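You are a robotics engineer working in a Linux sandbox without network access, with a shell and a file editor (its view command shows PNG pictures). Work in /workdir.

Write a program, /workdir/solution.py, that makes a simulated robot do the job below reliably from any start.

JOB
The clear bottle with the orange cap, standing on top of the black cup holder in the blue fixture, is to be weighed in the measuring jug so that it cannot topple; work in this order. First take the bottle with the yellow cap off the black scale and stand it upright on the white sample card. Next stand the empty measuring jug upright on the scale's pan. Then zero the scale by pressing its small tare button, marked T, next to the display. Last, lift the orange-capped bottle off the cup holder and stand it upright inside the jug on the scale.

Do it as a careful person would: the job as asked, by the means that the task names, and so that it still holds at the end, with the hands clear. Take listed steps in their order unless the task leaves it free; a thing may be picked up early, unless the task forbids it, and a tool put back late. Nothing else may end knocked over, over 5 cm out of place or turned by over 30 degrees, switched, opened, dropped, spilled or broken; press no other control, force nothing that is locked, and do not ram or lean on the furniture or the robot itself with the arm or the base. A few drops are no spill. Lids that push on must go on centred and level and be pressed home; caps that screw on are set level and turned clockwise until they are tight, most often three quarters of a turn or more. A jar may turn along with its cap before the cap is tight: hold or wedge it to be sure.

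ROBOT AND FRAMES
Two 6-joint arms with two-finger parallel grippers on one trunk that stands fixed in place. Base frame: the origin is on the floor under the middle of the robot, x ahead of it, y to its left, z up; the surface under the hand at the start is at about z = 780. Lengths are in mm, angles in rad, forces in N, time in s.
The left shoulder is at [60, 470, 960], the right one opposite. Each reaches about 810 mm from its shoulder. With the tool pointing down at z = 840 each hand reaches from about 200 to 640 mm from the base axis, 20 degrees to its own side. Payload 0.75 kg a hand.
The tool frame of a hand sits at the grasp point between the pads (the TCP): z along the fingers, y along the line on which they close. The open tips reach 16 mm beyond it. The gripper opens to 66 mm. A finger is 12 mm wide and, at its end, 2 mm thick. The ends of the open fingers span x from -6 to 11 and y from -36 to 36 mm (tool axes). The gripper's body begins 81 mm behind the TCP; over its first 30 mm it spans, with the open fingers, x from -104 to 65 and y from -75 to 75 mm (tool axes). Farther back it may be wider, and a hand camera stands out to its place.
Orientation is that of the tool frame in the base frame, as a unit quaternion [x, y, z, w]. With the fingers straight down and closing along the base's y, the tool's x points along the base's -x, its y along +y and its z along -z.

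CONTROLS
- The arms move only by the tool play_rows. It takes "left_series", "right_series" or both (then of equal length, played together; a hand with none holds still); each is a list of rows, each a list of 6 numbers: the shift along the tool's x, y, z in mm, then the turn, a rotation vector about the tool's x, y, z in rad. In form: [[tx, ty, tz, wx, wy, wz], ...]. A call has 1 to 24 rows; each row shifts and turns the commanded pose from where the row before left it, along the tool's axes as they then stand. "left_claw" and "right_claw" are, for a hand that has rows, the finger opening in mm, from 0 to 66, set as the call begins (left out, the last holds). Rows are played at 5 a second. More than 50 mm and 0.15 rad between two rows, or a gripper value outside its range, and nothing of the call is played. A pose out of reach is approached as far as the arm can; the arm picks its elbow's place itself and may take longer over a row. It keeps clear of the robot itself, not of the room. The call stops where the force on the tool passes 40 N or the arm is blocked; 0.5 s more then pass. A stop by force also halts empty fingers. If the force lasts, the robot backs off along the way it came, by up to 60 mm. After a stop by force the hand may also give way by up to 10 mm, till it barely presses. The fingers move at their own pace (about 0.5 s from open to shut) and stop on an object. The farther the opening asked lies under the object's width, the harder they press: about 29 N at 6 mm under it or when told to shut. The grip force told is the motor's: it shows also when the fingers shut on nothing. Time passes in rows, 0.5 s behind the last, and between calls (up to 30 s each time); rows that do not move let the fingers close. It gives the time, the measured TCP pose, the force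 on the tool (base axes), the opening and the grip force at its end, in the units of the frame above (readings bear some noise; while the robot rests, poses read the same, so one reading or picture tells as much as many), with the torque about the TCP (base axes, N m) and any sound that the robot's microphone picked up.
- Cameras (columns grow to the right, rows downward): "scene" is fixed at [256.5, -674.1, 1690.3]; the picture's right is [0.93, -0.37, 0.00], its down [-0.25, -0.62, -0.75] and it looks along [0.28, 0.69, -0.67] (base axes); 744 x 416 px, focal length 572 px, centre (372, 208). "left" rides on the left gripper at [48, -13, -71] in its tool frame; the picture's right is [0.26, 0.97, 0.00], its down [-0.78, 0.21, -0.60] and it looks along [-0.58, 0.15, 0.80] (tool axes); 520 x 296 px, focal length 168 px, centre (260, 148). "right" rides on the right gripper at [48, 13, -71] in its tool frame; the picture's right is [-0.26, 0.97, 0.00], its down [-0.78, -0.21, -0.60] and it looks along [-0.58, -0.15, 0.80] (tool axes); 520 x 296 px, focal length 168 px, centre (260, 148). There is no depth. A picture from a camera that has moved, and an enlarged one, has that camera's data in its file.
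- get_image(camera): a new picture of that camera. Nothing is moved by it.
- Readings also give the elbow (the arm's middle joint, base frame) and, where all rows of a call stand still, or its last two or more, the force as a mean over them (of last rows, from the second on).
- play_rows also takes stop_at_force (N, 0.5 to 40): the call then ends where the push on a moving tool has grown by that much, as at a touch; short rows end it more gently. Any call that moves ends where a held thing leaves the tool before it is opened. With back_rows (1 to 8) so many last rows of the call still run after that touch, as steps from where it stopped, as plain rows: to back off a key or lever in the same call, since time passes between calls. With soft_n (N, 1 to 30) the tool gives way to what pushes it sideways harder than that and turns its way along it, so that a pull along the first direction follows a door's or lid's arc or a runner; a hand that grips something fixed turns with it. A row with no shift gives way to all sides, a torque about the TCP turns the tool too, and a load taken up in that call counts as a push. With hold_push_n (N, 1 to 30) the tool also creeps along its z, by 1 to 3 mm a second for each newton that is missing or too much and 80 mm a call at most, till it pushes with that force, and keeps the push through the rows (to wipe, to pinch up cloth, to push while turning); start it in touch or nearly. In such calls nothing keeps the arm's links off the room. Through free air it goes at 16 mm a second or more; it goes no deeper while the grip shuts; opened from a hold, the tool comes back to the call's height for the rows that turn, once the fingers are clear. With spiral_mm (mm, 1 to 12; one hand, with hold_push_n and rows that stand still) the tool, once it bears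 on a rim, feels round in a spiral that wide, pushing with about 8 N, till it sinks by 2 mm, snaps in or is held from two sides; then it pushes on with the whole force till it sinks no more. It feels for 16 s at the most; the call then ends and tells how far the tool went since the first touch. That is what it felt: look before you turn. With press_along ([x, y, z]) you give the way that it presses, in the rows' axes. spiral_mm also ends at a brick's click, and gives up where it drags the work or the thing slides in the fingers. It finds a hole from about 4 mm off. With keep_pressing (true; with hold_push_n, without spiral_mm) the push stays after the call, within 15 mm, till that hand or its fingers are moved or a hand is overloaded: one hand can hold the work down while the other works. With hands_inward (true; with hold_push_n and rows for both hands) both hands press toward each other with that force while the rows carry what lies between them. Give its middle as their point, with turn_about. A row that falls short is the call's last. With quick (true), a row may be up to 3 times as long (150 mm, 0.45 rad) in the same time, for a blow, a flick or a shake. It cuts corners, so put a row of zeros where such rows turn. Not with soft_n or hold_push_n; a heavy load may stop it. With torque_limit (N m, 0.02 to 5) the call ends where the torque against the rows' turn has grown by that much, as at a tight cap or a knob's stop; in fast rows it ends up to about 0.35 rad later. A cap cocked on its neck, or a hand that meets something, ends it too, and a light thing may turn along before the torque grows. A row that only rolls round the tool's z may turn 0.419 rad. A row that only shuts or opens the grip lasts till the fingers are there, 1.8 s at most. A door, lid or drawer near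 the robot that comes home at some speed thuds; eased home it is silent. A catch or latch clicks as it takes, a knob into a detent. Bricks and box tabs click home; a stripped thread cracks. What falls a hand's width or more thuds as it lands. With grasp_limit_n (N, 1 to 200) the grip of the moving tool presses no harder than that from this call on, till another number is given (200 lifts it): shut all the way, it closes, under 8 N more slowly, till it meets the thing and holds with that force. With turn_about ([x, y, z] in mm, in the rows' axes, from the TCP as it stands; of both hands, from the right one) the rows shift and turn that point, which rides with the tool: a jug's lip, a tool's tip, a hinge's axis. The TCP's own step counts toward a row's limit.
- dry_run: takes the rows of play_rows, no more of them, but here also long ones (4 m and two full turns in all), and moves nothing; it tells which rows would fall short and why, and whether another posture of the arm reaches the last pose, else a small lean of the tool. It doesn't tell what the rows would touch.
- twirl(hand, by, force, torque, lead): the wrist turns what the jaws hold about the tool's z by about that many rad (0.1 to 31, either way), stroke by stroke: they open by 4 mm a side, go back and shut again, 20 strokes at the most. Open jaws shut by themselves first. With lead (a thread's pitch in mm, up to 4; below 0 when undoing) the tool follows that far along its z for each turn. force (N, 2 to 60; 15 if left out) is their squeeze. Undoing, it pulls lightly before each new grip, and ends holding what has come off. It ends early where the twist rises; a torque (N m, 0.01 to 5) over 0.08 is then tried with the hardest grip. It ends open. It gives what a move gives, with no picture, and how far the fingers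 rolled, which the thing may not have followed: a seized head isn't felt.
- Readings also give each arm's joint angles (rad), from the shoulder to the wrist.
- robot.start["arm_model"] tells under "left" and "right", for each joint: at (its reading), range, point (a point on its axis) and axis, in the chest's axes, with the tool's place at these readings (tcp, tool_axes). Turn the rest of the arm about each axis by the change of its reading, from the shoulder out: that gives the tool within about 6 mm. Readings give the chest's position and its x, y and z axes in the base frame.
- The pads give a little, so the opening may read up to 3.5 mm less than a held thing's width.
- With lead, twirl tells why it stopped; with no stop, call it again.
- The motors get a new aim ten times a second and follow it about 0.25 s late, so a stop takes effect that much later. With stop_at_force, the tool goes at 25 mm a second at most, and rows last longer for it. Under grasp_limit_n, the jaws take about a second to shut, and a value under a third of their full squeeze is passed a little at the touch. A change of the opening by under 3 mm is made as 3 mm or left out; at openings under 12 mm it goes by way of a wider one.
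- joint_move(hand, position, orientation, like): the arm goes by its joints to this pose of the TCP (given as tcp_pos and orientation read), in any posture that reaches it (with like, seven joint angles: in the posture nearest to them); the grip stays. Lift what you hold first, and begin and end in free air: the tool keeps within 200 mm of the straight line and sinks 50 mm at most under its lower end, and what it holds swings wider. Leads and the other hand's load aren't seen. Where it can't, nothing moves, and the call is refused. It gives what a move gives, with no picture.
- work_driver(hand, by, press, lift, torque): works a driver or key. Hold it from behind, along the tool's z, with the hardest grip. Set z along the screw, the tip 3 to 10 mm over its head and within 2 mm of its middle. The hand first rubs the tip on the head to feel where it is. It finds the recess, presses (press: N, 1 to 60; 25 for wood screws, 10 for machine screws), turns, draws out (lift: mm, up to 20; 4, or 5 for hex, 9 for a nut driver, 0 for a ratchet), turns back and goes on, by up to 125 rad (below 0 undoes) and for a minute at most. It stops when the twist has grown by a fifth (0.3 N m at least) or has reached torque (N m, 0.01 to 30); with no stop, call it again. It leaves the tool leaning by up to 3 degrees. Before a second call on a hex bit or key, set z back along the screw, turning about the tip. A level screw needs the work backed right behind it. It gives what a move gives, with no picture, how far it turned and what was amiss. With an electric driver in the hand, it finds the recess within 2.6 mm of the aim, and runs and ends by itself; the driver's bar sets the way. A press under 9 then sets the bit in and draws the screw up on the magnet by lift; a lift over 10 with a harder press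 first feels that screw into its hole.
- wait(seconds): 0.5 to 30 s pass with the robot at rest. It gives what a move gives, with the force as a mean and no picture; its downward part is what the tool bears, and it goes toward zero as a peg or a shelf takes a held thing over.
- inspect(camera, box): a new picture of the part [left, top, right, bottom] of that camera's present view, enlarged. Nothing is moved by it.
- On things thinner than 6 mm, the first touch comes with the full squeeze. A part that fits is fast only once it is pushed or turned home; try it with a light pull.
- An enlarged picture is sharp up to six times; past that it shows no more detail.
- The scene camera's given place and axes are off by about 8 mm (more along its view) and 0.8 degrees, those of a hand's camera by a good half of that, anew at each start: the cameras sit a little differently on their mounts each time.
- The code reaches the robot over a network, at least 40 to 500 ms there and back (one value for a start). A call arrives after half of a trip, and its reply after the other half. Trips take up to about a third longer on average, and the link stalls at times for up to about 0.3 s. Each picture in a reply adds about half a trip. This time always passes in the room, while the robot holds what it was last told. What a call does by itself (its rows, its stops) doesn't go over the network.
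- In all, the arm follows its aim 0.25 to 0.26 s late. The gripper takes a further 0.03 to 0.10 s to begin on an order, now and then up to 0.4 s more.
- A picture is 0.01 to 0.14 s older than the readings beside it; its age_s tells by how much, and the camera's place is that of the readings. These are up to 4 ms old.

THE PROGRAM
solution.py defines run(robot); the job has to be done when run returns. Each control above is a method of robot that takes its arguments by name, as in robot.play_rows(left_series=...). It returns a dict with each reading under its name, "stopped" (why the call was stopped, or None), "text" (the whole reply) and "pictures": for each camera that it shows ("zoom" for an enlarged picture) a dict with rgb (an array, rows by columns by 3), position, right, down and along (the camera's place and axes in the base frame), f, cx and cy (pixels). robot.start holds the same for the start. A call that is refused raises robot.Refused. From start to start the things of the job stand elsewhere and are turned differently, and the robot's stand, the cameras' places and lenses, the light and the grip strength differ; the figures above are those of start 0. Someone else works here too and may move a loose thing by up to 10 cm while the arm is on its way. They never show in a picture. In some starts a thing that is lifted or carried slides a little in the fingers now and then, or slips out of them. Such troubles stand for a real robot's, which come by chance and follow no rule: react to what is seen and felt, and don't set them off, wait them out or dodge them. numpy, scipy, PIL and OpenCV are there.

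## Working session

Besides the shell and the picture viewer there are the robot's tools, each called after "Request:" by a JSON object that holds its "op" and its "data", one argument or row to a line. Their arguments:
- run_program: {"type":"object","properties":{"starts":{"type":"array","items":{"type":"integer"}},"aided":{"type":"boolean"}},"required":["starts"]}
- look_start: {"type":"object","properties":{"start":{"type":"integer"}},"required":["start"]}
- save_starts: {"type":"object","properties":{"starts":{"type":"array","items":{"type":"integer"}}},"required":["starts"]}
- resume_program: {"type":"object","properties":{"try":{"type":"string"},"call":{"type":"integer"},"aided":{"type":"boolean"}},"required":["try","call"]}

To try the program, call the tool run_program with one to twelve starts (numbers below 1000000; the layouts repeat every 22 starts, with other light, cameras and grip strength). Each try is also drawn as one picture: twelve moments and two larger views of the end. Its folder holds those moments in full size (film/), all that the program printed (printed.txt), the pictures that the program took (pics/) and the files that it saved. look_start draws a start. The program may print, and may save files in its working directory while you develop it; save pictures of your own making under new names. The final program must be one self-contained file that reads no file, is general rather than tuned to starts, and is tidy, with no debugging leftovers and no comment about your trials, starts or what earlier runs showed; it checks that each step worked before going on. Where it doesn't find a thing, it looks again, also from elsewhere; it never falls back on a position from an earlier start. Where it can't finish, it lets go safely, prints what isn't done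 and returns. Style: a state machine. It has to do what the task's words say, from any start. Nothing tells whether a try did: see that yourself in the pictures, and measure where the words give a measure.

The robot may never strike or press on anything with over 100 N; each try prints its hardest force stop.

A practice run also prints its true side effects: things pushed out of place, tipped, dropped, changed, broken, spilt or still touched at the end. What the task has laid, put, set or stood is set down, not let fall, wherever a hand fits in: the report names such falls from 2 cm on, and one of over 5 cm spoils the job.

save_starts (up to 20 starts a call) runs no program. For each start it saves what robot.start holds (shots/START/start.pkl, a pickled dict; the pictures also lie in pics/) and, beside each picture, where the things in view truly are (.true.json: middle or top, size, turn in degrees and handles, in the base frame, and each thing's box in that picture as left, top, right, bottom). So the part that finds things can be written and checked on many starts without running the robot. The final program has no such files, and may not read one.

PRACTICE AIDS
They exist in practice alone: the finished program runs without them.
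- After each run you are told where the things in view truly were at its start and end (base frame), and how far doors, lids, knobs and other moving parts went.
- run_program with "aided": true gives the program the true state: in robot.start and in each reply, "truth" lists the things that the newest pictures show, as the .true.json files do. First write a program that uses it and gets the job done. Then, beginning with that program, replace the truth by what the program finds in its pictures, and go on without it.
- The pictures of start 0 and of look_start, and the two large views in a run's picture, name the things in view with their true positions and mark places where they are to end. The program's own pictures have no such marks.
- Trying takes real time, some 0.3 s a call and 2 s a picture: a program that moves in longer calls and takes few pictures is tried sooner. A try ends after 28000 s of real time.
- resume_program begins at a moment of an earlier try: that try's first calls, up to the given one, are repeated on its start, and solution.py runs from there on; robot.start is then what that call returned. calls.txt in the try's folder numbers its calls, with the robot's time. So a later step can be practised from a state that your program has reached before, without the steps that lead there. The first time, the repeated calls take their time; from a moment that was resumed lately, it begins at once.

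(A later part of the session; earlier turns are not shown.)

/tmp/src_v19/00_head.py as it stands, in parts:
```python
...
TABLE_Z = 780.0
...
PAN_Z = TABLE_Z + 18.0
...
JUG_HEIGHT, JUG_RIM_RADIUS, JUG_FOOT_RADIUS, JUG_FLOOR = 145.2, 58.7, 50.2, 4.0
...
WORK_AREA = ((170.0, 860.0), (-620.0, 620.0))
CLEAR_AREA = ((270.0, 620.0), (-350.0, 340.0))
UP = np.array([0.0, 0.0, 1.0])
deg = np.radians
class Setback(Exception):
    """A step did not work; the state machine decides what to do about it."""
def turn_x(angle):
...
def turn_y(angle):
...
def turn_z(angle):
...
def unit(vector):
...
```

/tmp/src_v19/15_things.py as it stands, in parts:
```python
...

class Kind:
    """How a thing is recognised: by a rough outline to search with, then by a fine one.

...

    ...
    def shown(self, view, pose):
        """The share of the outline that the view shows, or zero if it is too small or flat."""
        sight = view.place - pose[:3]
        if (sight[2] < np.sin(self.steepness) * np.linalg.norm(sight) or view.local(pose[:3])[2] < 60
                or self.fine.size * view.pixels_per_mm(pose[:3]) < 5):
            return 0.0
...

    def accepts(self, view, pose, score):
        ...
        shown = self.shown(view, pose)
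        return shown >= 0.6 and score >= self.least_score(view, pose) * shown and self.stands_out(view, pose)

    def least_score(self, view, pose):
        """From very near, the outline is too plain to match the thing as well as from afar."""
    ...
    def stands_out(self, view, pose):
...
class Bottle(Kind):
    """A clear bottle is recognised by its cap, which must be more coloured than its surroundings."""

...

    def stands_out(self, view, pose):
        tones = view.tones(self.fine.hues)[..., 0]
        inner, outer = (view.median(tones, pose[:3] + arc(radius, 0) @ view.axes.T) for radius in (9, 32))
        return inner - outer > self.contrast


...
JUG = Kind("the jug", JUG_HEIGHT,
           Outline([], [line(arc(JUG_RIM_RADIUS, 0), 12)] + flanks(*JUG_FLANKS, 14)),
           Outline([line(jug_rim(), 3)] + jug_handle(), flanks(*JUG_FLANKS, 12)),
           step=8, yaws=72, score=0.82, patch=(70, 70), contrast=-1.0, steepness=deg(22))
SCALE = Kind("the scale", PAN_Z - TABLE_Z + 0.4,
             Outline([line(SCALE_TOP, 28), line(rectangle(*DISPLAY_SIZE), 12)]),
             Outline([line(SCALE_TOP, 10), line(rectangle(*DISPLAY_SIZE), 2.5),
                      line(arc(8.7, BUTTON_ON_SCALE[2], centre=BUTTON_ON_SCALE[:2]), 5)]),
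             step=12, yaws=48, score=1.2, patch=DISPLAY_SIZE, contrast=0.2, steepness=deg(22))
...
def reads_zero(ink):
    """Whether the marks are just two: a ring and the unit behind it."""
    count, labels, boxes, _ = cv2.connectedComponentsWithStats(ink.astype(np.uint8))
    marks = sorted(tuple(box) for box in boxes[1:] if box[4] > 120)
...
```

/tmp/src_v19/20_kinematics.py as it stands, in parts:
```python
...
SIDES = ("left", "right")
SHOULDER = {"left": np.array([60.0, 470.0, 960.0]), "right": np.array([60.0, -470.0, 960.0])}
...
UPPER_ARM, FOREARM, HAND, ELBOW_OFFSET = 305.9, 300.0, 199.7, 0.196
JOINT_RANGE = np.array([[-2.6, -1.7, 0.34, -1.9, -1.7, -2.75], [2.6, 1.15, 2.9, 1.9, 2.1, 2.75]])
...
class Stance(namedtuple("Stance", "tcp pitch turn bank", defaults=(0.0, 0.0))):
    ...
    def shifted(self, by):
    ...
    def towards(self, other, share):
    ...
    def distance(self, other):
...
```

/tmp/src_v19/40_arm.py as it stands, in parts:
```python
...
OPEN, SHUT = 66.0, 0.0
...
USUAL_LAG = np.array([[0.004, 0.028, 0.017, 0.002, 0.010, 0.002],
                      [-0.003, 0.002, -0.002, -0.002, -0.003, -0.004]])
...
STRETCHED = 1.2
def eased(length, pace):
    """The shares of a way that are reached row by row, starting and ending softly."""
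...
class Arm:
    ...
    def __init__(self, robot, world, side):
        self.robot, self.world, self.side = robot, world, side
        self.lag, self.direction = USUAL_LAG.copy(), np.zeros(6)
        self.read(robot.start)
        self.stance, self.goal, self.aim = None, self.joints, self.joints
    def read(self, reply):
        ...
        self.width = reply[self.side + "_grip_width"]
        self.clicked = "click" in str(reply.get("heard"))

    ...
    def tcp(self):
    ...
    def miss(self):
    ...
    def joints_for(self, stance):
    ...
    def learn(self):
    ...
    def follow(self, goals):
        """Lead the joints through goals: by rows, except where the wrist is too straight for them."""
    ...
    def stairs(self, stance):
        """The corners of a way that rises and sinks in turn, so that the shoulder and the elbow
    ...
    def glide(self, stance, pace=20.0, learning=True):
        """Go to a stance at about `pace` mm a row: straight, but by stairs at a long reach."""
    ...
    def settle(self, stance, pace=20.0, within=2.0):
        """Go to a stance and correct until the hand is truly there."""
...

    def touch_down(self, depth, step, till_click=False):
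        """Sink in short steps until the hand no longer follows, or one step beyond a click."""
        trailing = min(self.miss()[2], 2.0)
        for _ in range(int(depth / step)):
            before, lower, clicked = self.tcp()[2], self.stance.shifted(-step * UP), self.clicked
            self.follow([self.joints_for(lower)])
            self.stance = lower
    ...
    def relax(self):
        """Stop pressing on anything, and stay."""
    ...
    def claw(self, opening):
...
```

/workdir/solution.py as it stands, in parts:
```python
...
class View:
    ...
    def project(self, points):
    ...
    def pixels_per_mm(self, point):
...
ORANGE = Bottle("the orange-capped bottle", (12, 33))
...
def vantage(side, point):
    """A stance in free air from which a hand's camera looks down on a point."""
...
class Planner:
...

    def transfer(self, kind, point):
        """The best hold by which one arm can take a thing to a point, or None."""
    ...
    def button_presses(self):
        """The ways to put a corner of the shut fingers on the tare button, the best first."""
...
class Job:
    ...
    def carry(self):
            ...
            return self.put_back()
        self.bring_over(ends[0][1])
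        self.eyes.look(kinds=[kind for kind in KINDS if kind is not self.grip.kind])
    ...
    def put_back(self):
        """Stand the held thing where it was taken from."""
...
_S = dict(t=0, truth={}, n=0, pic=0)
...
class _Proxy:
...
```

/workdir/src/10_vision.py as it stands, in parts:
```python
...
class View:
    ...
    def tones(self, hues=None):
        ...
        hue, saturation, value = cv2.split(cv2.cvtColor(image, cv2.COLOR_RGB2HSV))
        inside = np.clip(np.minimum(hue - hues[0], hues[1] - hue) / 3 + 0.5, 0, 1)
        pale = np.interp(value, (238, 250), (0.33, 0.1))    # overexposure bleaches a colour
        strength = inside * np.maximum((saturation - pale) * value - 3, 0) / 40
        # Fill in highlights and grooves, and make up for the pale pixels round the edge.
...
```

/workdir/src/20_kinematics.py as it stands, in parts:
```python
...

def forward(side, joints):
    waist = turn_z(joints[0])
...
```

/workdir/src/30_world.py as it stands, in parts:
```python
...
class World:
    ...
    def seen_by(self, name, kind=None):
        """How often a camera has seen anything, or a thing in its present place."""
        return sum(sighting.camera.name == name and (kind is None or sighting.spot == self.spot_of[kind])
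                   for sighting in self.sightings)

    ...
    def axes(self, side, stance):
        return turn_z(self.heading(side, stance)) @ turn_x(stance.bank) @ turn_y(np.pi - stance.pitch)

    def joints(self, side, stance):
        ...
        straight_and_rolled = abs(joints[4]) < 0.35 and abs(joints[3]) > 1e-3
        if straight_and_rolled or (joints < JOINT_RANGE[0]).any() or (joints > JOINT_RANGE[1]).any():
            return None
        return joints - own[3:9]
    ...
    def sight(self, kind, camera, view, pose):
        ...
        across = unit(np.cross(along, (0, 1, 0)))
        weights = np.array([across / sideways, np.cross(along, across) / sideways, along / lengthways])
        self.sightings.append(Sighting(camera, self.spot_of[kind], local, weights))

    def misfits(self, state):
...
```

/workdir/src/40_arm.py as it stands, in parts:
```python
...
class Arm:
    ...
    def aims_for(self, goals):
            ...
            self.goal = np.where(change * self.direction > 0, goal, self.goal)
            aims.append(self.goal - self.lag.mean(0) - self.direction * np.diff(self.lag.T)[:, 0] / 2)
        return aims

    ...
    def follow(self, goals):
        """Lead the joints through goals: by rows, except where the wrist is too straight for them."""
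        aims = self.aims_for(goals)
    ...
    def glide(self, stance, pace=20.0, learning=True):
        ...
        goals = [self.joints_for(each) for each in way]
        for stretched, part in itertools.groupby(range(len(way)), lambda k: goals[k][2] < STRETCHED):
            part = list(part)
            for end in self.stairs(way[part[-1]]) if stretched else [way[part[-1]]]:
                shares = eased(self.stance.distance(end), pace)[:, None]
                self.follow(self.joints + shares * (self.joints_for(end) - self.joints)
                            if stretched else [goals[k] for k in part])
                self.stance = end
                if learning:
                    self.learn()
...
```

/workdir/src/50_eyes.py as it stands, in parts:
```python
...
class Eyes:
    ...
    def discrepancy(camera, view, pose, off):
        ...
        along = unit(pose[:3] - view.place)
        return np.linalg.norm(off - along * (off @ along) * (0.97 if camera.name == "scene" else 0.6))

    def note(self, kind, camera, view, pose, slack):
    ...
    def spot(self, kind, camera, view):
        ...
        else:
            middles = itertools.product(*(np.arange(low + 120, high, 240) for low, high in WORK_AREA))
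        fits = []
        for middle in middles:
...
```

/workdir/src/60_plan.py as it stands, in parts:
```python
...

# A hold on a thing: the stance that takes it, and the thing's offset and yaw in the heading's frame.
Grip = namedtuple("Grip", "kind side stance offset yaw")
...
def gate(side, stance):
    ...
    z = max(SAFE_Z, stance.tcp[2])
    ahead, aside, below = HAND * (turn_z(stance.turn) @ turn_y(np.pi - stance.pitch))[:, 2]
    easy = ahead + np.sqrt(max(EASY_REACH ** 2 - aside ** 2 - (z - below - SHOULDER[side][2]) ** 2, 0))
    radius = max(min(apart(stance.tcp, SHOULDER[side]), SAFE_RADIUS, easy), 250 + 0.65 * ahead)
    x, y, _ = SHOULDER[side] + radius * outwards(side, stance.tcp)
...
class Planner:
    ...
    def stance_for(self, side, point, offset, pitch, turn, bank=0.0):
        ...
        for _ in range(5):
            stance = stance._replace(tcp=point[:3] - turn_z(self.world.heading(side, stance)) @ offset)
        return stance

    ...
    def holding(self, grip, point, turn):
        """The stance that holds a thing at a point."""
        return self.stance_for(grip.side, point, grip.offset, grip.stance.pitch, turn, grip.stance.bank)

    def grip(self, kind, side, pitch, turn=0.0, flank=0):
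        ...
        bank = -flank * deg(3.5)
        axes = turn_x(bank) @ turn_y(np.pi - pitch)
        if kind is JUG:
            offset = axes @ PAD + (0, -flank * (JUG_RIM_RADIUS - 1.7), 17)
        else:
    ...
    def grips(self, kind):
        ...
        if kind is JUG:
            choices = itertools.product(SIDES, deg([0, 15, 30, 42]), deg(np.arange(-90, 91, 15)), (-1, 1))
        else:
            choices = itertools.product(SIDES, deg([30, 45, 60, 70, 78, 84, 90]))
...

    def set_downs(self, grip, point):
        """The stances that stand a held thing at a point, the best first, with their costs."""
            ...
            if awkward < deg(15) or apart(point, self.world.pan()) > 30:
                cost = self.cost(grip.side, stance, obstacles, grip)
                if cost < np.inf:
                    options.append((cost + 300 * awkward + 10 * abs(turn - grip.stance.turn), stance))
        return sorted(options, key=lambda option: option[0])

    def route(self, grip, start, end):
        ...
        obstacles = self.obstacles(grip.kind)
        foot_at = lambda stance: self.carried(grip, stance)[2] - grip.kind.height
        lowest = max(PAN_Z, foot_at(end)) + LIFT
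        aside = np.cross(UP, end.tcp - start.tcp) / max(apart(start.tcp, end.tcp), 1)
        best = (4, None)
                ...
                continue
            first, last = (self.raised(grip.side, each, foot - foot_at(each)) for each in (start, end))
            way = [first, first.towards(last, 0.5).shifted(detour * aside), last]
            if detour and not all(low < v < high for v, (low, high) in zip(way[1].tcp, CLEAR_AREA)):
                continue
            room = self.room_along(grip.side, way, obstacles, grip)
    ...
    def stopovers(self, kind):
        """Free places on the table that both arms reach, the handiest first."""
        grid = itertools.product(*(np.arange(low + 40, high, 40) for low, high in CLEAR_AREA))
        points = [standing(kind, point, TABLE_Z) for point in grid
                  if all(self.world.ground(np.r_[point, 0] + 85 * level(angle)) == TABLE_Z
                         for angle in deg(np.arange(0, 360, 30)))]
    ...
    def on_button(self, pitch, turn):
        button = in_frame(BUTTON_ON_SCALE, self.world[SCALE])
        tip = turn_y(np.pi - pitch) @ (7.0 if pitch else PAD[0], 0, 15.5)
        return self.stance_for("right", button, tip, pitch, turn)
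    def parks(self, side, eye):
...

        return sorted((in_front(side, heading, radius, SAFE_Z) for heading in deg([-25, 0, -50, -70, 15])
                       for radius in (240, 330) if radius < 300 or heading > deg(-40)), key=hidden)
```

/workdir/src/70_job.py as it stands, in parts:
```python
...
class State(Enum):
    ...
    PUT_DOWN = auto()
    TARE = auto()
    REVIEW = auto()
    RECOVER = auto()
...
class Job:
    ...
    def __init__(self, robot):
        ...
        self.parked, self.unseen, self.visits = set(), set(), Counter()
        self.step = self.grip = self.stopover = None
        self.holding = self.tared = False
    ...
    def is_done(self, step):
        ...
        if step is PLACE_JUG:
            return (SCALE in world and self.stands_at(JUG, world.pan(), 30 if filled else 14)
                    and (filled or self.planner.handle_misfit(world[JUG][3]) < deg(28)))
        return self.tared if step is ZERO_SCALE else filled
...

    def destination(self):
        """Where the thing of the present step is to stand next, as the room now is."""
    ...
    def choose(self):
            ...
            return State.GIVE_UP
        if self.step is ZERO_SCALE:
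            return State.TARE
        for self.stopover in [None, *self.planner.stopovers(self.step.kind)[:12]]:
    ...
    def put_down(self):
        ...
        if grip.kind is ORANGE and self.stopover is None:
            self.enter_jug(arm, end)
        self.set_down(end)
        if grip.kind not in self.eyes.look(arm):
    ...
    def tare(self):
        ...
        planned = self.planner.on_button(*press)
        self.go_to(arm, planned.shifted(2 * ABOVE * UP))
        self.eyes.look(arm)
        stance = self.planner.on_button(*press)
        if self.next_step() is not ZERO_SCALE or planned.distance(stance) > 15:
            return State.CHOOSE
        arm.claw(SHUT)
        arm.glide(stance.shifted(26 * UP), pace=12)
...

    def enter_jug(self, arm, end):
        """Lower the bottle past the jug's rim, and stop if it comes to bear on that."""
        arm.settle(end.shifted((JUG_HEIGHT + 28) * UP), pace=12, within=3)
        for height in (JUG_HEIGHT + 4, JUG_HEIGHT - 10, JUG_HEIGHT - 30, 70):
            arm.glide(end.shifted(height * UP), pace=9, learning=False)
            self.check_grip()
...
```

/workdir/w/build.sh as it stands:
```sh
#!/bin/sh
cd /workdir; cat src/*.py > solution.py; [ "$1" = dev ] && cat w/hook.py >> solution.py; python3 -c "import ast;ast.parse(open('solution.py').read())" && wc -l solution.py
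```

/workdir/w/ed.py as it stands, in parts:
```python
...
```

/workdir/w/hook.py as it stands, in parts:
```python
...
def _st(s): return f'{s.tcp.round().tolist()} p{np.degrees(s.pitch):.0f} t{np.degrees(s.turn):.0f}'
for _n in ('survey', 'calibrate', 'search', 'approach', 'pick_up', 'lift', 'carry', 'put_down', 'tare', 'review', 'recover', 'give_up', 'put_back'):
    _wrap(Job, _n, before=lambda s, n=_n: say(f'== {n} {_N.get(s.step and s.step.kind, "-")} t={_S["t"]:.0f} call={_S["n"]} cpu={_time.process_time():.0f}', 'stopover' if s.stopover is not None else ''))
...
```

```bash
cd /workdir; cat > w/t12.py <<'E'
import glob,re,ast,sys,numpy as np
for d in sorted(sum((glob.glob(f'runs/{a}*') for a in sys.argv[1:]),[])):
    L=open(d+'/log.txt').read().split('\n')
    ph=st='';o=[];T={};tl=[];first=None
    P=lambda x:np.array(ast.literal_eval(x[x.index('['):x.index(']')+1]))
    ax=lambda v:v[:2]-14.5*np.array([np.cos(np.radians(v[3])),np.sin(np.radians(v[3]))])
    for l in L:
        if l.startswith('=='):
            if ph=='put_down' and st=='J': break
            w=l.split();ph,st=w[1],w[2]
        if l.startswith('      truth'): T[l.split()[1]]=P(l)
        if st!='J': continue
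        if l.startswith('   glide'):
            g=l
            if ph=='pick_up': g0=l;J0=T['J']
            if ph=='put_down' and first is None: pass
        if l.startswith('      truth J') and ph in('lift','carry'): tl.append(P(l)[4])
        if l.startswith('   claw 0'): w0=float(l.split()[2])
        if l.startswith('   relax'): g1=l;J1=T['J']
    def rel(g,J):
        t=P(g); side=1 if ' l ' in g0 else -1
        h=np.arctan2(t[1]-470*side,t[0]-60)+np.radians(float(re.search(r' t(-?\d+)',g).group(1)))
        r=ax(J)-t[:2]; return np.array([r@[np.cos(h),np.sin(h)],r@[-np.sin(h),np.cos(h)]])
    a,b,c=rel(g0,J0),rel(g1,J1),rel(g1,T['J'])
    s=np.sign(a[1])
    print(d[5:],g0.split()[1],re.search(r'p\d+ t-?\d+',g0).group(0),'>',re.search(r't-?\d+',g1).group(0),'fl',int(s),'w',w0,'tilt',np.median(tl),'before',(a*[1,s]).round(),'touch',(b*[1,s]).round(),'after',(c*[1,s]).round())
E
python3 w/t12.py 019 020
```

```text
019_start126 l p0 t-15 > t-45 fl 1 w 2.2 tilt 1.0 before [-4. 55.] touch [-2. 49.] after [-2. 49.]
019_start129 r p15 t45 > t15 fl -1 w 2.3 tilt 1.0 before [-4. 59.] touch [-3. 57.] after [-3. 57.]
019_start130 l p42 t60 > t-15 fl 1 w 5.1 tilt 1.0 before [-6. 56.] touch [-0. 49.] after [ 4. 50.]
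019_start131 l p30 t0 > t0 fl 1 w 2.5 tilt 1.0 before [-4. 65.] touch [-6. 62.] after [-6. 61.]
019_start132 l p15 t-45 > t0 fl 1 w 2.7 tilt 2.0 before [-5. 54.] touch [ 0. 56.] after [-2. 54.]
019_start133 l p42 t-15 > t0 fl -1 w 3.5 tilt 3.0 before [ 0. 53.] touch [ 3. 54.] after [-0. 53.]
019_start134 r p42 t0 > t-60 fl -1 w 5.8 tilt 1.0 before [-1. 55.] touch [-6. 55.] after [-7. 55.]
019_start135 r p30 t-45 > t-15 fl 1 w 4.1 tilt 1.0 before [-9. 55.] touch [-11.  56.] after [-11.  56.]
019_start137 r p30 t45 > t45 fl -1 w 4.3 tilt 1.0 before [ 2. 60.] touch [ 5. 60.] after [ 5. 60.]
019_start139 l p42 t-15 > t15 fl -1 w 3.6 tilt 3.0 before [-2. 56.] touch [ 3. 59.] after [ 4. 58.]
019_start140 l p42 t45 > t15 fl -1 w 5.6 tilt 2.0 before [-2. 59.] touch [ 1. 60.] after [-2. 58.]
019_start142 r p0 t0 > t-60 fl 1 w 3.5 tilt 0.0 before [-2. 53.] touch [ 2. 56.] after [ 2. 56.]
020_start143 l p30 t30 > t-30 fl 1 w 4.9 tilt 2.0 before [ 1. 55.] touch [ 5. 61.] after [ 5. 61.]
020_start144 r p30 t0 > t-45 fl 1 w 4.1 tilt 1.0 before [-2. 57.] touch [-7. 57.] after [-6. 58.]
020_start145 l p30 t-90 > t0 fl 1 w 3.6 tilt 5.0 before [-1. 56.] touch [ 9. 59.] after [ 2. 59.]
020_start146 l p42 t15 > t-45 fl 1 w 5.2 tilt 4.0 before [-2. 55.] touch [-1. 56.] after [-2. 54.]
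020_start147 l p42 t-45 > t0 fl -1 w 5.8 tilt 2.0 before [ 4. 60.] touch [-3. 64.] after [-6. 62.]
020_start148 l p0 t-15 > t-45 fl 1 w 2.6 tilt 1.0 before [-3. 57.] touch [-1. 56.] after [-1. 56.]
020_start149 r p0 t-30 > t-30 fl 1 w 3.7 tilt 1.5 before [-0. 60.] touch [-7. 59.] after [-7. 59.]
020_start150 r p30 t0 > t-60 fl -1 w 4.2 tilt 1.0 before [ 2. 63.] touch [ 4. 54.] after [ 4. 54.]
020_start151 r p15 t45 > t15 fl -1 w 2.4 tilt 2.0 before [-3. 54.] touch [-5. 53.] after [-5. 53.]
020_start152 r p42 t-15 > t-30 fl 1 w 5.4 tilt 6.0 before [-2. 56.] touch [-4. 58.] after [-4. 63.]
020_start153 l p30 t0 > t0 fl 1 w 2.9 tilt 2.0 before [-5. 63.] touch [-7. 64.] after [-5. 62.]
020_start154 l p15 t-45 > t0 fl 1 w 2.5 tilt 4.0 before [-5. 52.] touch [ 4. 54.] after [ 0. 54.]
```

```bash
cd /workdir; python3 - <<'E'
import glob,re,numpy as np
A=[];B=[]
for d in sorted(glob.glob('runs/01[789]*')+glob.glob('runs/02*')):
    ph=st='';n=0
    for l in open(d+'/log.txt'):
        if l.startswith('=='): w=l.split();ph,st=w[1],w[2];n=0;j=False
        if l.startswith(' - release'): ph='rel'
        if l.startswith('   jump r'): j=True
        if l.startswith('   glide'):
            m=np.array(re.search(r'miss \[(.*?)\]',l).group(1).split(),float);z=float(re.search(r', ([\d.]+)\]',l).group(1))
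            if ph=='put_down' and st=='O' and 1040<z<1140: A.append((m[2],np.hypot(*m[:2]),d[5:]))
            if ph=='tare' and j and n==0: n=1;B.append((m[2],float(re.search(r'q3 ([\d.]+)',l).group(1)),d[5:]))
for X in(A,B): print(len(X),np.percentile([x[0] for x in X],(0,5,50,95,100)),np.percentile([x[1] for x in X],(0,5,50,95,100)),sorted(X)[-3:])
E
```

```text
183 [-2.5  -1.4   0.    1.49  2.  ] [0.1        0.2236068  1.00498756 2.05564738 4.10487515] [(np.float64(1.8), np.float64(1.2649110640673518), '018_start127'), (np.float64(1.9), np.float64(0.6082762530298219), '020_start149'), (np.float64(2.0), np.float64(0.41231056256176607), '018_start122')]
46 [-2.2   -0.875  1.2    3.475  4.9  ] [1.74   1.7625 2.365  2.695  2.72  ] [(np.float64(3.6), 2.49, '020_start144'), (np.float64(4.4), 2.5, '019_start134'), (np.float64(4.9), 2.54, '017_start106')]
```

```bash
cd /workdir; python3 - <<'E'
exec(open('/workdir/w/ed.py').read())
sub('src/60_plan.py','(0, -flank * (JUG_RIM_RADIUS - 1.7), 17)','(0, -flank * (JUG_RIM_RADIUS - 1.5), 14)')
sub('src/40_arm.py','''    def touch_down(self''','''    def lower(self, stance):
        """Sink to a stance bit by bit, and stop if the hand or its load comes to bear on a thing."""
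        start = self.stance
        for share in np.linspace(0, 1, int(start.distance(stance) / 18) + 2)[1:]:
            self.glide(start.towards(stance, share), pace=9, learning=False)
            if self.miss()[2] > 7:
                self.relax()
                raise Setback(f"something is in the way under the {self.side} hand")
            self.learn()

    def touch_down(self''')
s=open('src/70_job.py').read()
a=s.index('    def enter_jug'); b=s.index('    def set_down')
open('src/70_job.py','w').write(s[:a]+s[b:])
sub('src/70_job.py','''            self.enter_jug(arm, end)
''','''            arm.settle(end.shifted((JUG_HEIGHT + 28) * UP), pace=12, within=3)
            arm.lower(end.shifted(70 * UP))
''')
sub('src/70_job.py','''        self.go_to(arm, planned.shifted(2 * ABOVE * UP))
        self.eyes.look(arm)
        stance = self.planner.on_button(*press)
        if self.next_step() is not ZERO_SCALE or planned.distance(stance) > 15:
            return State.CHOOSE
''','''        for move, height in ((partial(self.go_to, arm), JUG_HEIGHT + ABOVE), (arm.lower, 2 * ABOVE)):
            move(planned.shifted(height * UP))
            self.eyes.look(arm)
            stance = self.planner.on_button(*press)
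            if self.next_step() is not ZERO_SCALE or planned.distance(stance) > 15:
                return State.CHOOSE
''')
sub('src/70_job.py','''            return (SCALE in world and self.stands_at(JUG, world.pan(), 30 if filled else 14)
                    and (filled or self.planner.handle_misfit(world[JUG][3]) < deg(28)))''','''            return (SCALE in world and self.stands_at(JUG, world.pan(), 24 if self.tared else 14)
                    and (self.tared or self.planner.handle_misfit(world[JUG][3]) < deg(28)))''')
E
grep -n "def tare" -A32 src/70_job.py
```

```text
203:    def tare(self):
204-        """Press the button with the shut fingers and read the display."""
205-        presses, failures = self.planner.button_presses(), self.visits[State.TARE, self.step] - 1
206-        if not presses:
207-            raise Setback("the tare button cannot be reached")
208-        press = presses[failures // 2 % len(presses)]
209-        arm = self.work_with("right")
210-        planned = self.planner.on_button(*press)
211-        for move, height in ((partial(self.go_to, arm), JUG_HEIGHT + ABOVE), (arm.lower, 2 * ABOVE)):
212-            move(planned.shifted(height * UP))
213-            self.eyes.look(arm)
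214-            stance = self.planner.on_button(*press)
215-            if self.next_step() is not ZERO_SCALE or planned.distance(stance) > 15:
216-                return State.CHOOSE
217-        arm.claw(SHUT)
218-        arm.glide(stance.shifted(26 * UP), pace=12)
219-        arm.settle(stance.shifted(10 * UP), pace=8, within=1.5)
220-        arm.touch_down(30, step=2, till_click=failures % 2 == 0)
221-        arm.relax()
222-        arm.glide(stance.shifted(2 * ABOVE * UP), pace=12)
223-        self.look_from("right", vantage("right", self.world[SCALE]))
224-        self.tared = self.eyes.reads_zero(arm)
225-        if not self.tared:
226-            raise Setback("the display does not show zero")
227-        return State.CHOOSE
228-
229-    def review(self):
230-        """With the hands clear, see that everything still stands."""
231-        self.park()
232-        unseen = {YELLOW, JUG, ORANGE} - self.eyes.look()
233-        for side, kind in itertools.product(SIDES, (YELLOW, ORANGE, JUG)):
234-            if kind in unseen:
235-                self.work_with(side)
```

```bash
cd /workdir; python3 - <<'E'
exec(open('/workdir/w/ed.py').read())
s=open('src/70_job.py').read()
a=s.index('    def tare(self)'); b=s.index('    def review')
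s=s[:a]+'''    def aim(self):
        """Bring the right hand down beside the jug, over the tare button."""
        presses = self.planner.button_presses()
        if not presses:
            raise Setback("the tare button cannot be reached")
        self.press = presses[(self.visits[State.AIM, self.step] - 1) // 2 % len(presses)]
        arm, planned = self.work_with("right"), self.planner.on_button(*self.press)
        self.go_to(arm, planned.shifted((JUG_HEIGHT + ABOVE) * UP))
        if not self.ready_to_press(arm, planned):
            return State.CHOOSE
        arm.lower(planned.shifted(2 * ABOVE * UP))
        return State.TARE if self.ready_to_press(arm, planned) else State.CHOOSE

    def tare(self):
        """Press the button with the shut fingers and read the display.

        Every second press goes on past the click. If the display stays illegible, three clicks
        are taken for proof.
        """
        arm, stance = self.arms["right"], self.planner.on_button(*self.press)
        arm.claw(SHUT)
        arm.glide(stance.shifted(26 * UP), pace=12)
        arm.settle(stance.shifted(10 * UP), pace=8, within=1.5)
        arm.touch_down(30, step=2, till_click=self.visits[State.TARE, self.step] % 2 == 1)
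        arm.relax()
        arm.glide(stance.shifted(2 * ABOVE * UP), pace=12)
        self.look_from("right", vantage("right", self.world[SCALE]))
        self.tared = self.eyes.reads_zero(arm) or arm.clicks >= 3
        if not self.tared:
            raise Setback("the display does not show zero")
        return State.CHOOSE

'''+s[b:]
open('src/70_job.py','w').write(s)
sub('src/70_job.py','    TARE = auto()\n','    AIM = auto()\n    TARE = auto()\n')
sub('src/70_job.py','''        if self.step is ZERO_SCALE:
            return State.TARE''','''        if self.step is ZERO_SCALE:
            return State.AIM''')
sub('src/70_job.py','self.step = self.grip = self.stopover = None','self.step = self.grip = self.stopover = self.press = None')
sub('src/70_job.py','''    def destination(self):''','''    def ready_to_press(self, arm, planned):
        """Look whether the jug is still on the pan and the button where the hand is going."""
        self.eyes.look(arm)
        return (self.next_step() is ZERO_SCALE
                and planned.distance(self.planner.on_button(*self.press)) < 15)

    def destination(self):''')
sub('src/40_arm.py','''        self.lag, self.direction = USUAL_LAG.copy(), np.zeros(6)
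''','''        self.lag, self.direction, self.clicks = USUAL_LAG.copy(), np.zeros(6), 0
''')
sub('src/40_arm.py','''self.clicked = "click" in str(reply.get("heard"))''','''self.clicks += "click" in str(reply.get("heard"))''')
sub('src/40_arm.py','''        trailing = min(self.miss()[2], 2.0)
        for _ in range(int(depth / step)):
            before, lower, clicked = self.tcp()[2], self.stance.shifted(-step * UP), self.clicked
''','''        trailing, clicks = min(self.miss()[2], 2.0), self.clicks
        for _ in range(int(depth / step)):
            clicked = self.clicks > clicks
            before, lower = self.tcp()[2], self.stance.shifted(-step * UP)
''')
sub('w/hook.py',"'put_down', 'tare',","'put_down', 'aim', 'tare',")
E
w/build.sh; python3 -m pyflakes solution.py 2>&1 | head; awk 'length>100{print FILENAME": "FNR": "length}' src/*.py; python3 - <<'E'
import re,collections
s=open('/workdir/solution.py').read()
w=collections.Counter(re.findall(r'[A-Za-z_]\w*',s))
import ast
for n in ast.walk(ast.parse(s)):
    if isinstance(n,(ast.FunctionDef,ast.ClassDef)) and w[n.name]<2: print('unused def',n.name)
    if isinstance(n,ast.Name) and isinstance(n.ctx,ast.Store) and w[n.id]<2: print('unused',n.id)
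    if isinstance(n,ast.Attribute) and isinstance(n.ctx,ast.Store) and w[n.attr]<2: print('unused attr',n.attr)
E
```

```text
1640 solution.py
python3.13: No module named pyflakes
src/15_things.py: 27: 101
src/15_things.py: 35: 109
src/15_things.py: 64: 101
src/15_things.py: 72: 106
src/30_world.py: 46: 105
src/30_world.py: 72: 102
src/30_world.py: 79: 101
src/30_world.py: 100: 103
src/40_arm.py: 67: 102
src/40_arm.py: 103: 102
src/40_arm.py: 147: 101
src/40_arm.py: 171: 101
src/50_eyes.py: 102: 102
src/50_eyes.py: 146: 102
src/60_plan.py: 14: 101
src/60_plan.py: 32: 103
src/60_plan.py: 134: 103
src/60_plan.py: 144: 104
src/60_plan.py: 166: 106
src/60_plan.py: 210: 102
src/60_plan.py: 225: 103
src/60_plan.py: 289: 105
unused def __contains__
unused def __getitem__
unused def survey
unused def calibrate
unused def choose
unused def approach
unused def pick_up
unused def lift
unused def carry
unused def put_down
unused def review
unused def recover
unused def give_up
unused labels
```

```bash
cd /workdir; python3 - <<'E'
exec(open('/workdir/w/ed.py').read())
f='src/15_things.py'
sub(f,'''        sight = view.place - pose[:3]
        if (sight[2] < np.sin(self.steepness) * np.linalg.norm(sight) or view.local(pose[:3])[2] < 60
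''','''        if (unit(view.place - pose[:3])[2] < np.sin(self.steepness) or view.local(pose[:3])[2] < 60
''')
sub(f,'''        return shown >= 0.6 and score >= self.least_score(view, pose) * shown and self.stands_out(view, pose)
''','''        return (shown >= 0.6 and score >= self.least_score(view, pose) * shown
                and self.stands_out(view, pose))
''')
sub(f,'"""A clear bottle is recognised by its cap, which must be more coloured than its surroundings."""','"""A clear bottle is recognised by its cap, which must be more coloured than what is round it."""'.replace('than what is round it','than the rest'))
sub(f,'''        inner, outer = (view.median(tones, pose[:3] + arc(radius, 0) @ view.axes.T) for radius in (9, 32))
''','''        inner, outer = (view.median(tones, pose[:3] + arc(radius, 0) @ view.axes.T)
                        for radius in (9, 32))
''')
sub(f,'''    count, labels, boxes, _ = cv2.connectedComponentsWithStats(ink.astype(np.uint8))''','''    boxes = cv2.connectedComponentsWithStats(ink.astype(np.uint8))[2]''')
f='src/30_world.py'
sub(f,'''        return sum(sighting.camera.name == name and (kind is None or sighting.spot == self.spot_of[kind])
                   for sighting in self.sightings)''','''        return sum(kind is None or sighting.spot == self.spot_of[kind]
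                   for sighting in self.sightings if sighting.camera.name == name)''')
sub(f,'''        return turn_z(self.heading(side, stance)) @ turn_x(stance.bank) @ turn_y(np.pi - stance.pitch)
''','''        return turn_z(self.heading(side, stance)) @ leaning(stance.pitch, stance.bank)
''')
sub(f,'''        if straight_and_rolled or (joints < JOINT_RANGE[0]).any() or (joints > JOINT_RANGE[1]).any():
''','''        if straight_and_rolled or (joints != np.clip(joints, *JOINT_RANGE)).any():
''')
sub(f,'''        weights = np.array([across / sideways, np.cross(along, across) / sideways, along / lengthways])
''','''        weights = np.array([across / sideways, np.cross(along, across) / sideways,
                            along / lengthways])
''')
sub('src/20_kinematics.py','''def forward(side, joints):''','''def leaning(pitch, bank=0.0):
    """The tool's axes in the frame of its heading."""
    return turn_x(bank) @ turn_y(np.pi - pitch)


def forward(side, joints):''')
f='src/40_arm.py'
sub(f,'''            aims.append(self.goal - self.lag.mean(0) - self.direction * np.diff(self.lag.T)[:, 0] / 2)
''','''            lag = self.lag.mean(0) + self.direction * (self.lag[1] - self.lag[0]) / 2
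            aims.append(self.goal - lag)
''')
sub(f,'"""Lead the joints through goals: by rows, except where the wrist is too straight for them."""','"""Lead the joints through goals: by rows, unless the wrist is too straight for them."""')
sub(f,'''        for stretched, part in itertools.groupby(range(len(way)), lambda k: goals[k][2] < STRETCHED):
            part = list(part)
            for end in self.stairs(way[part[-1]]) if stretched else [way[part[-1]]]:
                shares = eased(self.stance.distance(end), pace)[:, None]
                self.follow(self.joints + shares * (self.joints_for(end) - self.joints)
                            if stretched else [goals[k] for k in part])
                self.stance = end
''','''        for stretched, part in itertools.groupby(zip(way, goals), lambda at: at[1][2] < STRETCHED):
            stances, straight = zip(*part)
            for end in self.stairs(stances[-1]) if stretched else stances[-1:]:
                shares = eased(self.stance.distance(end), pace)[:, None]
                self.follow(self.joints + shares * (self.joints_for(end) - self.joints)
                            if stretched else straight)
                self.stance = end
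''')
sub(f,'"""Sink to a stance bit by bit, and stop if the hand or its load comes to bear on a thing."""','"""Sink to a stance bit by bit, and stop if the hand or its load bears on something."""')
f='src/50_eyes.py'
sub(f,'''        return np.linalg.norm(off - along * (off @ along) * (0.97 if camera.name == "scene" else 0.6))
''','''        discount = 0.97 if camera.name == "scene" else 0.6
        return np.linalg.norm(off - discount * (off @ along) * along)
''')
sub(f,'''            middles = itertools.product(*(np.arange(low + 120, high, 240) for low, high in WORK_AREA))
''','''            middles = grid(WORK_AREA, 120, 240)
''')
sub('src/15_things.py','''class Kind:''','''def grid(area, margin, spacing):
    return itertools.product(*(np.arange(low + margin, high, spacing) for low, high in area))


class Kind:''')
f='src/60_plan.py'
sub(f,'''        grid = itertools.product(*(np.arange(low + 40, high, 40) for low, high in CLEAR_AREA))
        points = [standing(kind, point, TABLE_Z) for point in grid
''','''        points = [standing(kind, point, TABLE_Z) for point in grid(CLEAR_AREA, 40, 40)
''')
sub(f,"# A hold on a thing: the stance that takes it, and the thing's offset and yaw in the heading's frame.","# A hold: the stance that takes a thing, and the thing's offset and yaw in the heading's frame.")
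sub(f,'''    ahead, aside, below = HAND * (turn_z(stance.turn) @ turn_y(np.pi - stance.pitch))[:, 2]
    easy = ahead + np.sqrt(max(EASY_REACH ** 2 - aside ** 2 - (z - below - SHOULDER[side][2]) ** 2, 0))
''','''    ahead, aside, up = HAND * (turn_z(stance.turn) @ leaning(stance.pitch))[:, 2]
    wrist_height = z - up - SHOULDER[side][2]
    easy = ahead + np.sqrt(max(EASY_REACH ** 2 - aside ** 2 - wrist_height ** 2, 0))
''')
sub(f,'''            stance = stance._replace(tcp=point[:3] - turn_z(self.world.heading(side, stance)) @ offset)
''','''            heading = self.world.heading(side, stance)
            stance = stance._replace(tcp=point[:3] - turn_z(heading) @ offset)
''')
sub(f,'''        return self.stance_for(grip.side, point, grip.offset, grip.stance.pitch, turn, grip.stance.bank)
''','''        _, pitch, _, bank = grip.stance
        return self.stance_for(grip.side, point, grip.offset, pitch, turn, bank)
''')
sub(f,'''        axes = turn_x(bank) @ turn_y(np.pi - pitch)
''','''        axes = leaning(pitch, bank)
''')
sub(f,'''            choices = itertools.product(SIDES, deg([0, 15, 30, 42]), deg(np.arange(-90, 91, 15)), (-1, 1))
''','''            turns = deg(np.arange(-90, 91, 15))
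            choices = itertools.product(SIDES, deg([0, 15, 30, 42]), turns, (-1, 1))
''')
sub(f,'''                cost = self.cost(grip.side, stance, obstacles, grip)
                if cost < np.inf:
                    options.append((cost + 300 * awkward + 10 * abs(turn - grip.stance.turn), stance))
''','''                cost = (self.cost(grip.side, stance, obstacles, grip) + 300 * awkward
                        + 10 * abs(turn - grip.stance.turn))
                if cost < np.inf:
                    options.append((cost, stance))
''')
sub(f,'''        foot_at = lambda stance: self.carried(grip, stance)[2] - grip.kind.height
        lowest = max(PAN_Z, foot_at(end)) + LIFT
''','''        foot_to_tcp = grip.kind.height - grip.offset[2]
        lowest = max(PAN_Z, end.tcp[2] - foot_to_tcp) + LIFT
''')
sub(f,'''            first, last = (self.raised(grip.side, each, foot - foot_at(each)) for each in (start, end))
            way = [first, first.towards(last, 0.5).shifted(detour * aside), last]
            if detour and not all(low < v < high for v, (low, high) in zip(way[1].tcp, CLEAR_AREA)):
''','''            first, last = (self.raised(grip.side, each, foot + foot_to_tcp - each.tcp[2])
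                           for each in (start, end))
            way = [first, first.towards(last, 0.5).shifted(detour * aside), last]
            if detour and not inside(CLEAR_AREA, way[1].tcp):
''')
sub('src/15_things.py','''def grid(area''','''def inside(area, point):
    return all(low < value < high for value, (low, high) in zip(point, area))


def grid(area''')
sub(f,'''        return sorted((in_front(side, heading, radius, SAFE_Z) for heading in deg([-25, 0, -50, -70, 15])
                       for radius in (240, 330) if radius < 300 or heading > deg(-40)), key=hidden)
''','''        places = ((-25, 240), (-25, 330), (0, 240), (0, 330), (-50, 240), (-70, 240),
                  (15, 240), (15, 330))
        return sorted((in_front(side, deg(heading), radius, SAFE_Z) for heading, radius in places),
                      key=hidden)
''')
sub(f,"tip = turn_y(np.pi - pitch) @ (7.0","tip = leaning(pitch) @ (7.0")
sub('src/10_vision.py','''        inside = np.clip(np.minimum(hue''','''        in_range = np.clip(np.minimum(hue''')
sub('src/10_vision.py','''strength = inside * ''','''strength = in_range * ''')
E
awk 'length>100{print FILENAME": "FNR": "length}' src/*.py; python3 w/t5.py | tail -22 | cut -c1-140 | head -8
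```

```text
0 l p45 c31 n2 z838 rm100 | l p15 t-45>0 c18 n2 z838 rm123 | btn [36.  0.] room31 way34 | r p90 c63 n2 z1065 rm37 0.9
1 l p70 c49 n2 z838 rm57 | l p42 t-15>0 c32 n2 z838 rm109 | btn [36.  0.] room31 way38 | r p84 c59 n2 z1065 rm37 0.8
2 l p70 c49 n2 z838 rm51 | r p42 t0>-60 c56 n2 z838 rm103 | btn [36. 30.] room31 way29 | r p90 c63 n2 z1065 rm37 1.4
3 l p70 c49 n2 z838 rm57 | r p30 t-45>-15 c30 n2 z838 rm69 | btn [36.  0.] room27 way43 | r p90 c63 n2 z1065 rm37 1.3
4 l p60 c42 n2 z838 rm74 | l p30 t-30>30 c55 n2 z838 rm124 | btn [36.  0.] room31 way38 | r p90 c63 n2 z1065 rm37 1.0
5 l p78 c54 n2 z965 rm40 | r p30 t45>45 c36 n2 z838 rm62 | btn [36. 30.] room31 way28 | r p84 c59 n2 z1065 rm37 1.2
6 l p30 c21 n2 z838 rm84 | l p15 t15>0 c13 n2 z838 rm80 | btn [36.  0.] room31 way34 | r p90 c63 n2 z1065 rm37 1.2
7 l p60 c42 n2 z838 rm62 | l p42 t-15>15 c38 n2 z838 rm57 | btn [36. 30.] room11 way17 | r p90 c63 n2 z1065 rm37 0.8
```

```bash
cd /workdir; cat > w/fault.py <<'E'


# DEV FAULTS
import os as _os, re as _re
_m = _re.search(r'start(\d+)', _os.getcwd())
say('cwd', _os.getcwd())
_F = FAULTS.get(int(_m.group(1))) if _m else None
say('PRINT fault', _F)
def _once(key, n=1):
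    _S[key] = _S.get(key, 0) + 1
    return _S[key] <= n
def _replace(cls, name):
    old = getattr(cls, name)
    def deco(new):
        def f(s, *a, **k): return new(old, s, *a, **k)
        f.__name__ = name; setattr(cls, name, f)
    return deco
if _F in ('dropY', 'dropJ', 'dropO'):
    @_replace(Job, 'lift')
    def _(old, s):
        if _N[s.grip.kind] == _F[4] and _once('drop'):
            arm = s.arms[s.grip.side]
            arm.settle(s.planner.raised(arm.side, s.grip.stance, 20), pace=8, within=7)
            arm.claw(arm.width + 8)
            arm.glide(s.planner.raised(arm.side, s.grip.stance, 45), pace=8)
            arm.claw(SHUT)
        return old(s)
if _F and _F.startswith('blind'):
    _k = {v: k for k, v in _N.items()}[_F[5]]
    @_replace(Eyes, 'take')
    def _(old, s, arm=None, box=None):
        c, v = old(s, arm, box)
        t = _S['truth'].get(_F[5])
        if arm is None and t is not None:
            p = t[:3] + (0, 0, 88 if _F[5] in 'YO' else 0)
            cv2.circle(v.rgb, tuple(int(x) for x in v.project(p)), int((45 if _F[5] in 'YO' else 130) * v.pixels_per_mm(p)), (60, 60, 60), -1)
        return c, v
if _F in ('relayY', 'relayJ'):
    @_replace(Planner, 'transfer')
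    def _(old, s, kind, point):
        return None if _N[kind] == _F[5] and _once('relay') else old(s, kind, point)
if _F == 'backO':
    @_replace(Job, 'carry')
    def _(old, s):
        r = old(s)
        return s.put_back() if s.grip.kind is ORANGE and _once('back') else r
if _F == 'giveupJ':
    @_replace(Job, 'put_down')
    def _(old, s):
        if s.grip.kind is JUG: raise Setback('fault')
        return old(s)
if _F == 'belowY':
    @_replace(Job, 'bring_over')
    def _(old, s, end): raise Setback('fault')
if _F == 'rim':
    @_replace(Job, 'put_down')
    def _(old, s):
        if s.grip.kind is ORANGE and _once('rim'):
            d = s.destination; s.destination = lambda: d() + (0, -36, 0)
            try: return old(s)
            finally: del s.destination
        return old(s)
if _F == 'miss':
    @_replace(Job, 'tare')
    def _(old, s):
        if _once('miss'):
            d = s.planner.on_button; s.planner.on_button = lambda *a: d(*a).shifted(np.array([0, 17., 0]))
            try: return old(s)
            finally: del s.planner.on_button
        return old(s)
E
cat > w/bf.sh <<'E'
#!/bin/sh
cd /workdir; w/build.sh dev; echo "FAULTS = $1" >> solution.py; cat w/fault.py >> solution.py
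E
chmod +x w/bf.sh; w/bf.sh "{155:'dropY',156:'dropJ',157:'blindY',158:'blindC',159:'relayY',160:'backO',161:'giveupJ',162:'rim',163:'miss',164:'belowY',165:'blindJ',166:'relayJ'}"; grep -rh "cwd\|/tmp\|workdir" runs/020_start151/printed.txt | head -3
```

```text
1750 solution.py
```

Request:
{"op": "run_program", "data": {
  "starts": [164],
  "aided": true
}}

```text
start 164: the program ran to its end; ended at 102 s after 74 calls; force stops 0; side effects: none; picture: runs/021_start164/film.png
truly, at the start (base frame, mm): spare bottle with the yellow cap middle [398.0, -271.0, 893.0], turned -90.0 degrees; test card top [608.0, 44.0, 782.0], turned 77.0 degrees; measuring jug middle [405.0, -64.0, 852.0], turned 24.0 degrees; bench scale pan top [398.0, -271.0, 798.0], turned -90.0 degrees; bench scale tare button middle [294.0, -326.0, 799.0], slid to -0.0 (shut 0.0, open 2.0); plastic bottle middle [737.0, -284.0, 1111.0], turned 69.0 degrees; bottle cap middle [398.0, -271.0, 983.0], turned -90.0 degrees; bottle cap middle [650.0, 419.0, 1000.0], turned -60.0 degrees; clamp lever middle [624.0, -295.0, 954.0], turned to 0.0 degrees (shut 0.0, open 75.0); sample bottle two middle [610.0, 539.0, 875.0], turned -98.0 degrees; bottle cap middle [737.0, -284.0, 1201.0], turned 69.0 degrees; bench scale middle [380.0, -271.0, 789.0], turned -90.0 degrees; front hold-down finger middle [696.0, -320.0, 1019.0], turned to 0.0 degrees (shut 0.0, open 80.0); tall bottle middle [650.0, 419.0, 893.0], turned -60.0 degrees; black star knob middle [669.0, -276.0, 960.0], turned to 0.0 degrees (shut 0.0, open 270.0)
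truly, at the end (base frame, mm): spare bottle with the yellow cap middle [396.0, -270.0, 893.0], turned -90.0 degrees; test card top [608.0, 44.0, 782.0], turned 77.0 degrees; measuring jug middle [405.0, -64.0, 852.0], turned 24.0 degrees; bench scale pan top [398.0, -271.0, 798.0], turned -90.0 degrees; plastic bottle middle [737.0, -284.0, 1111.0], turned 69.0 degrees; bottle cap middle [396.0, -270.0, 983.0], turned -90.0 degrees; hex key middle [520.0, -510.0, 782.0], turned -70.0 degrees; bottle cap middle [650.0, 419.0, 1000.0], turned -60.0 degrees; sample bottle two middle [610.0, 539.0, 875.0], turned -98.0 degrees; sample bottle one middle [610.0, 649.0, 875.0], turned -80.0 degrees; spanner middle [505.0, -720.0, 784.0], turned -96.0 degrees
truly, parts that move: bench scale tare button slides from 0 (shut) to 2 (open) mm: -0 at the start, -0 to -0 on the way, -0 at the end; clamp lever turns from 0 (shut) to 75 (open) degrees: 0 at the start, 0 to 0 on the way, 0 at the end; front hold-down finger turns from 0 (shut) to 80 (open) degrees: 0 at the start, 0 to 0 on the way, 0 at the end; black star knob turns from 0 (shut) to 270 (open) degrees: 0 at the start, 0 to 0 on the way, 0 at the end; brass thumb screw turns from 0 (shut) to 360 (open) degrees: 0 at the start, 0 to 0 on the way, 0 at the end; front probe tip slides from 0 (shut) to 4 (open) mm: 3.2 at the start, 3.2 to 3.2 on the way, 3.2 at the end
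Setback in carry: fault
Setback in carry: fault
Setback in carry: fault
Setback in carry: fault
Setback in carry: fault
Setback in carry: fault
Setback in carry: fault
Setback in carry: fault
Setback in put back: fault
Not done: stand the yellow-capped bottle on the card
Not done: stand the jug on the scale
Not done: zero the scale
Not done: stand the orange-capped bottle in the jug
```

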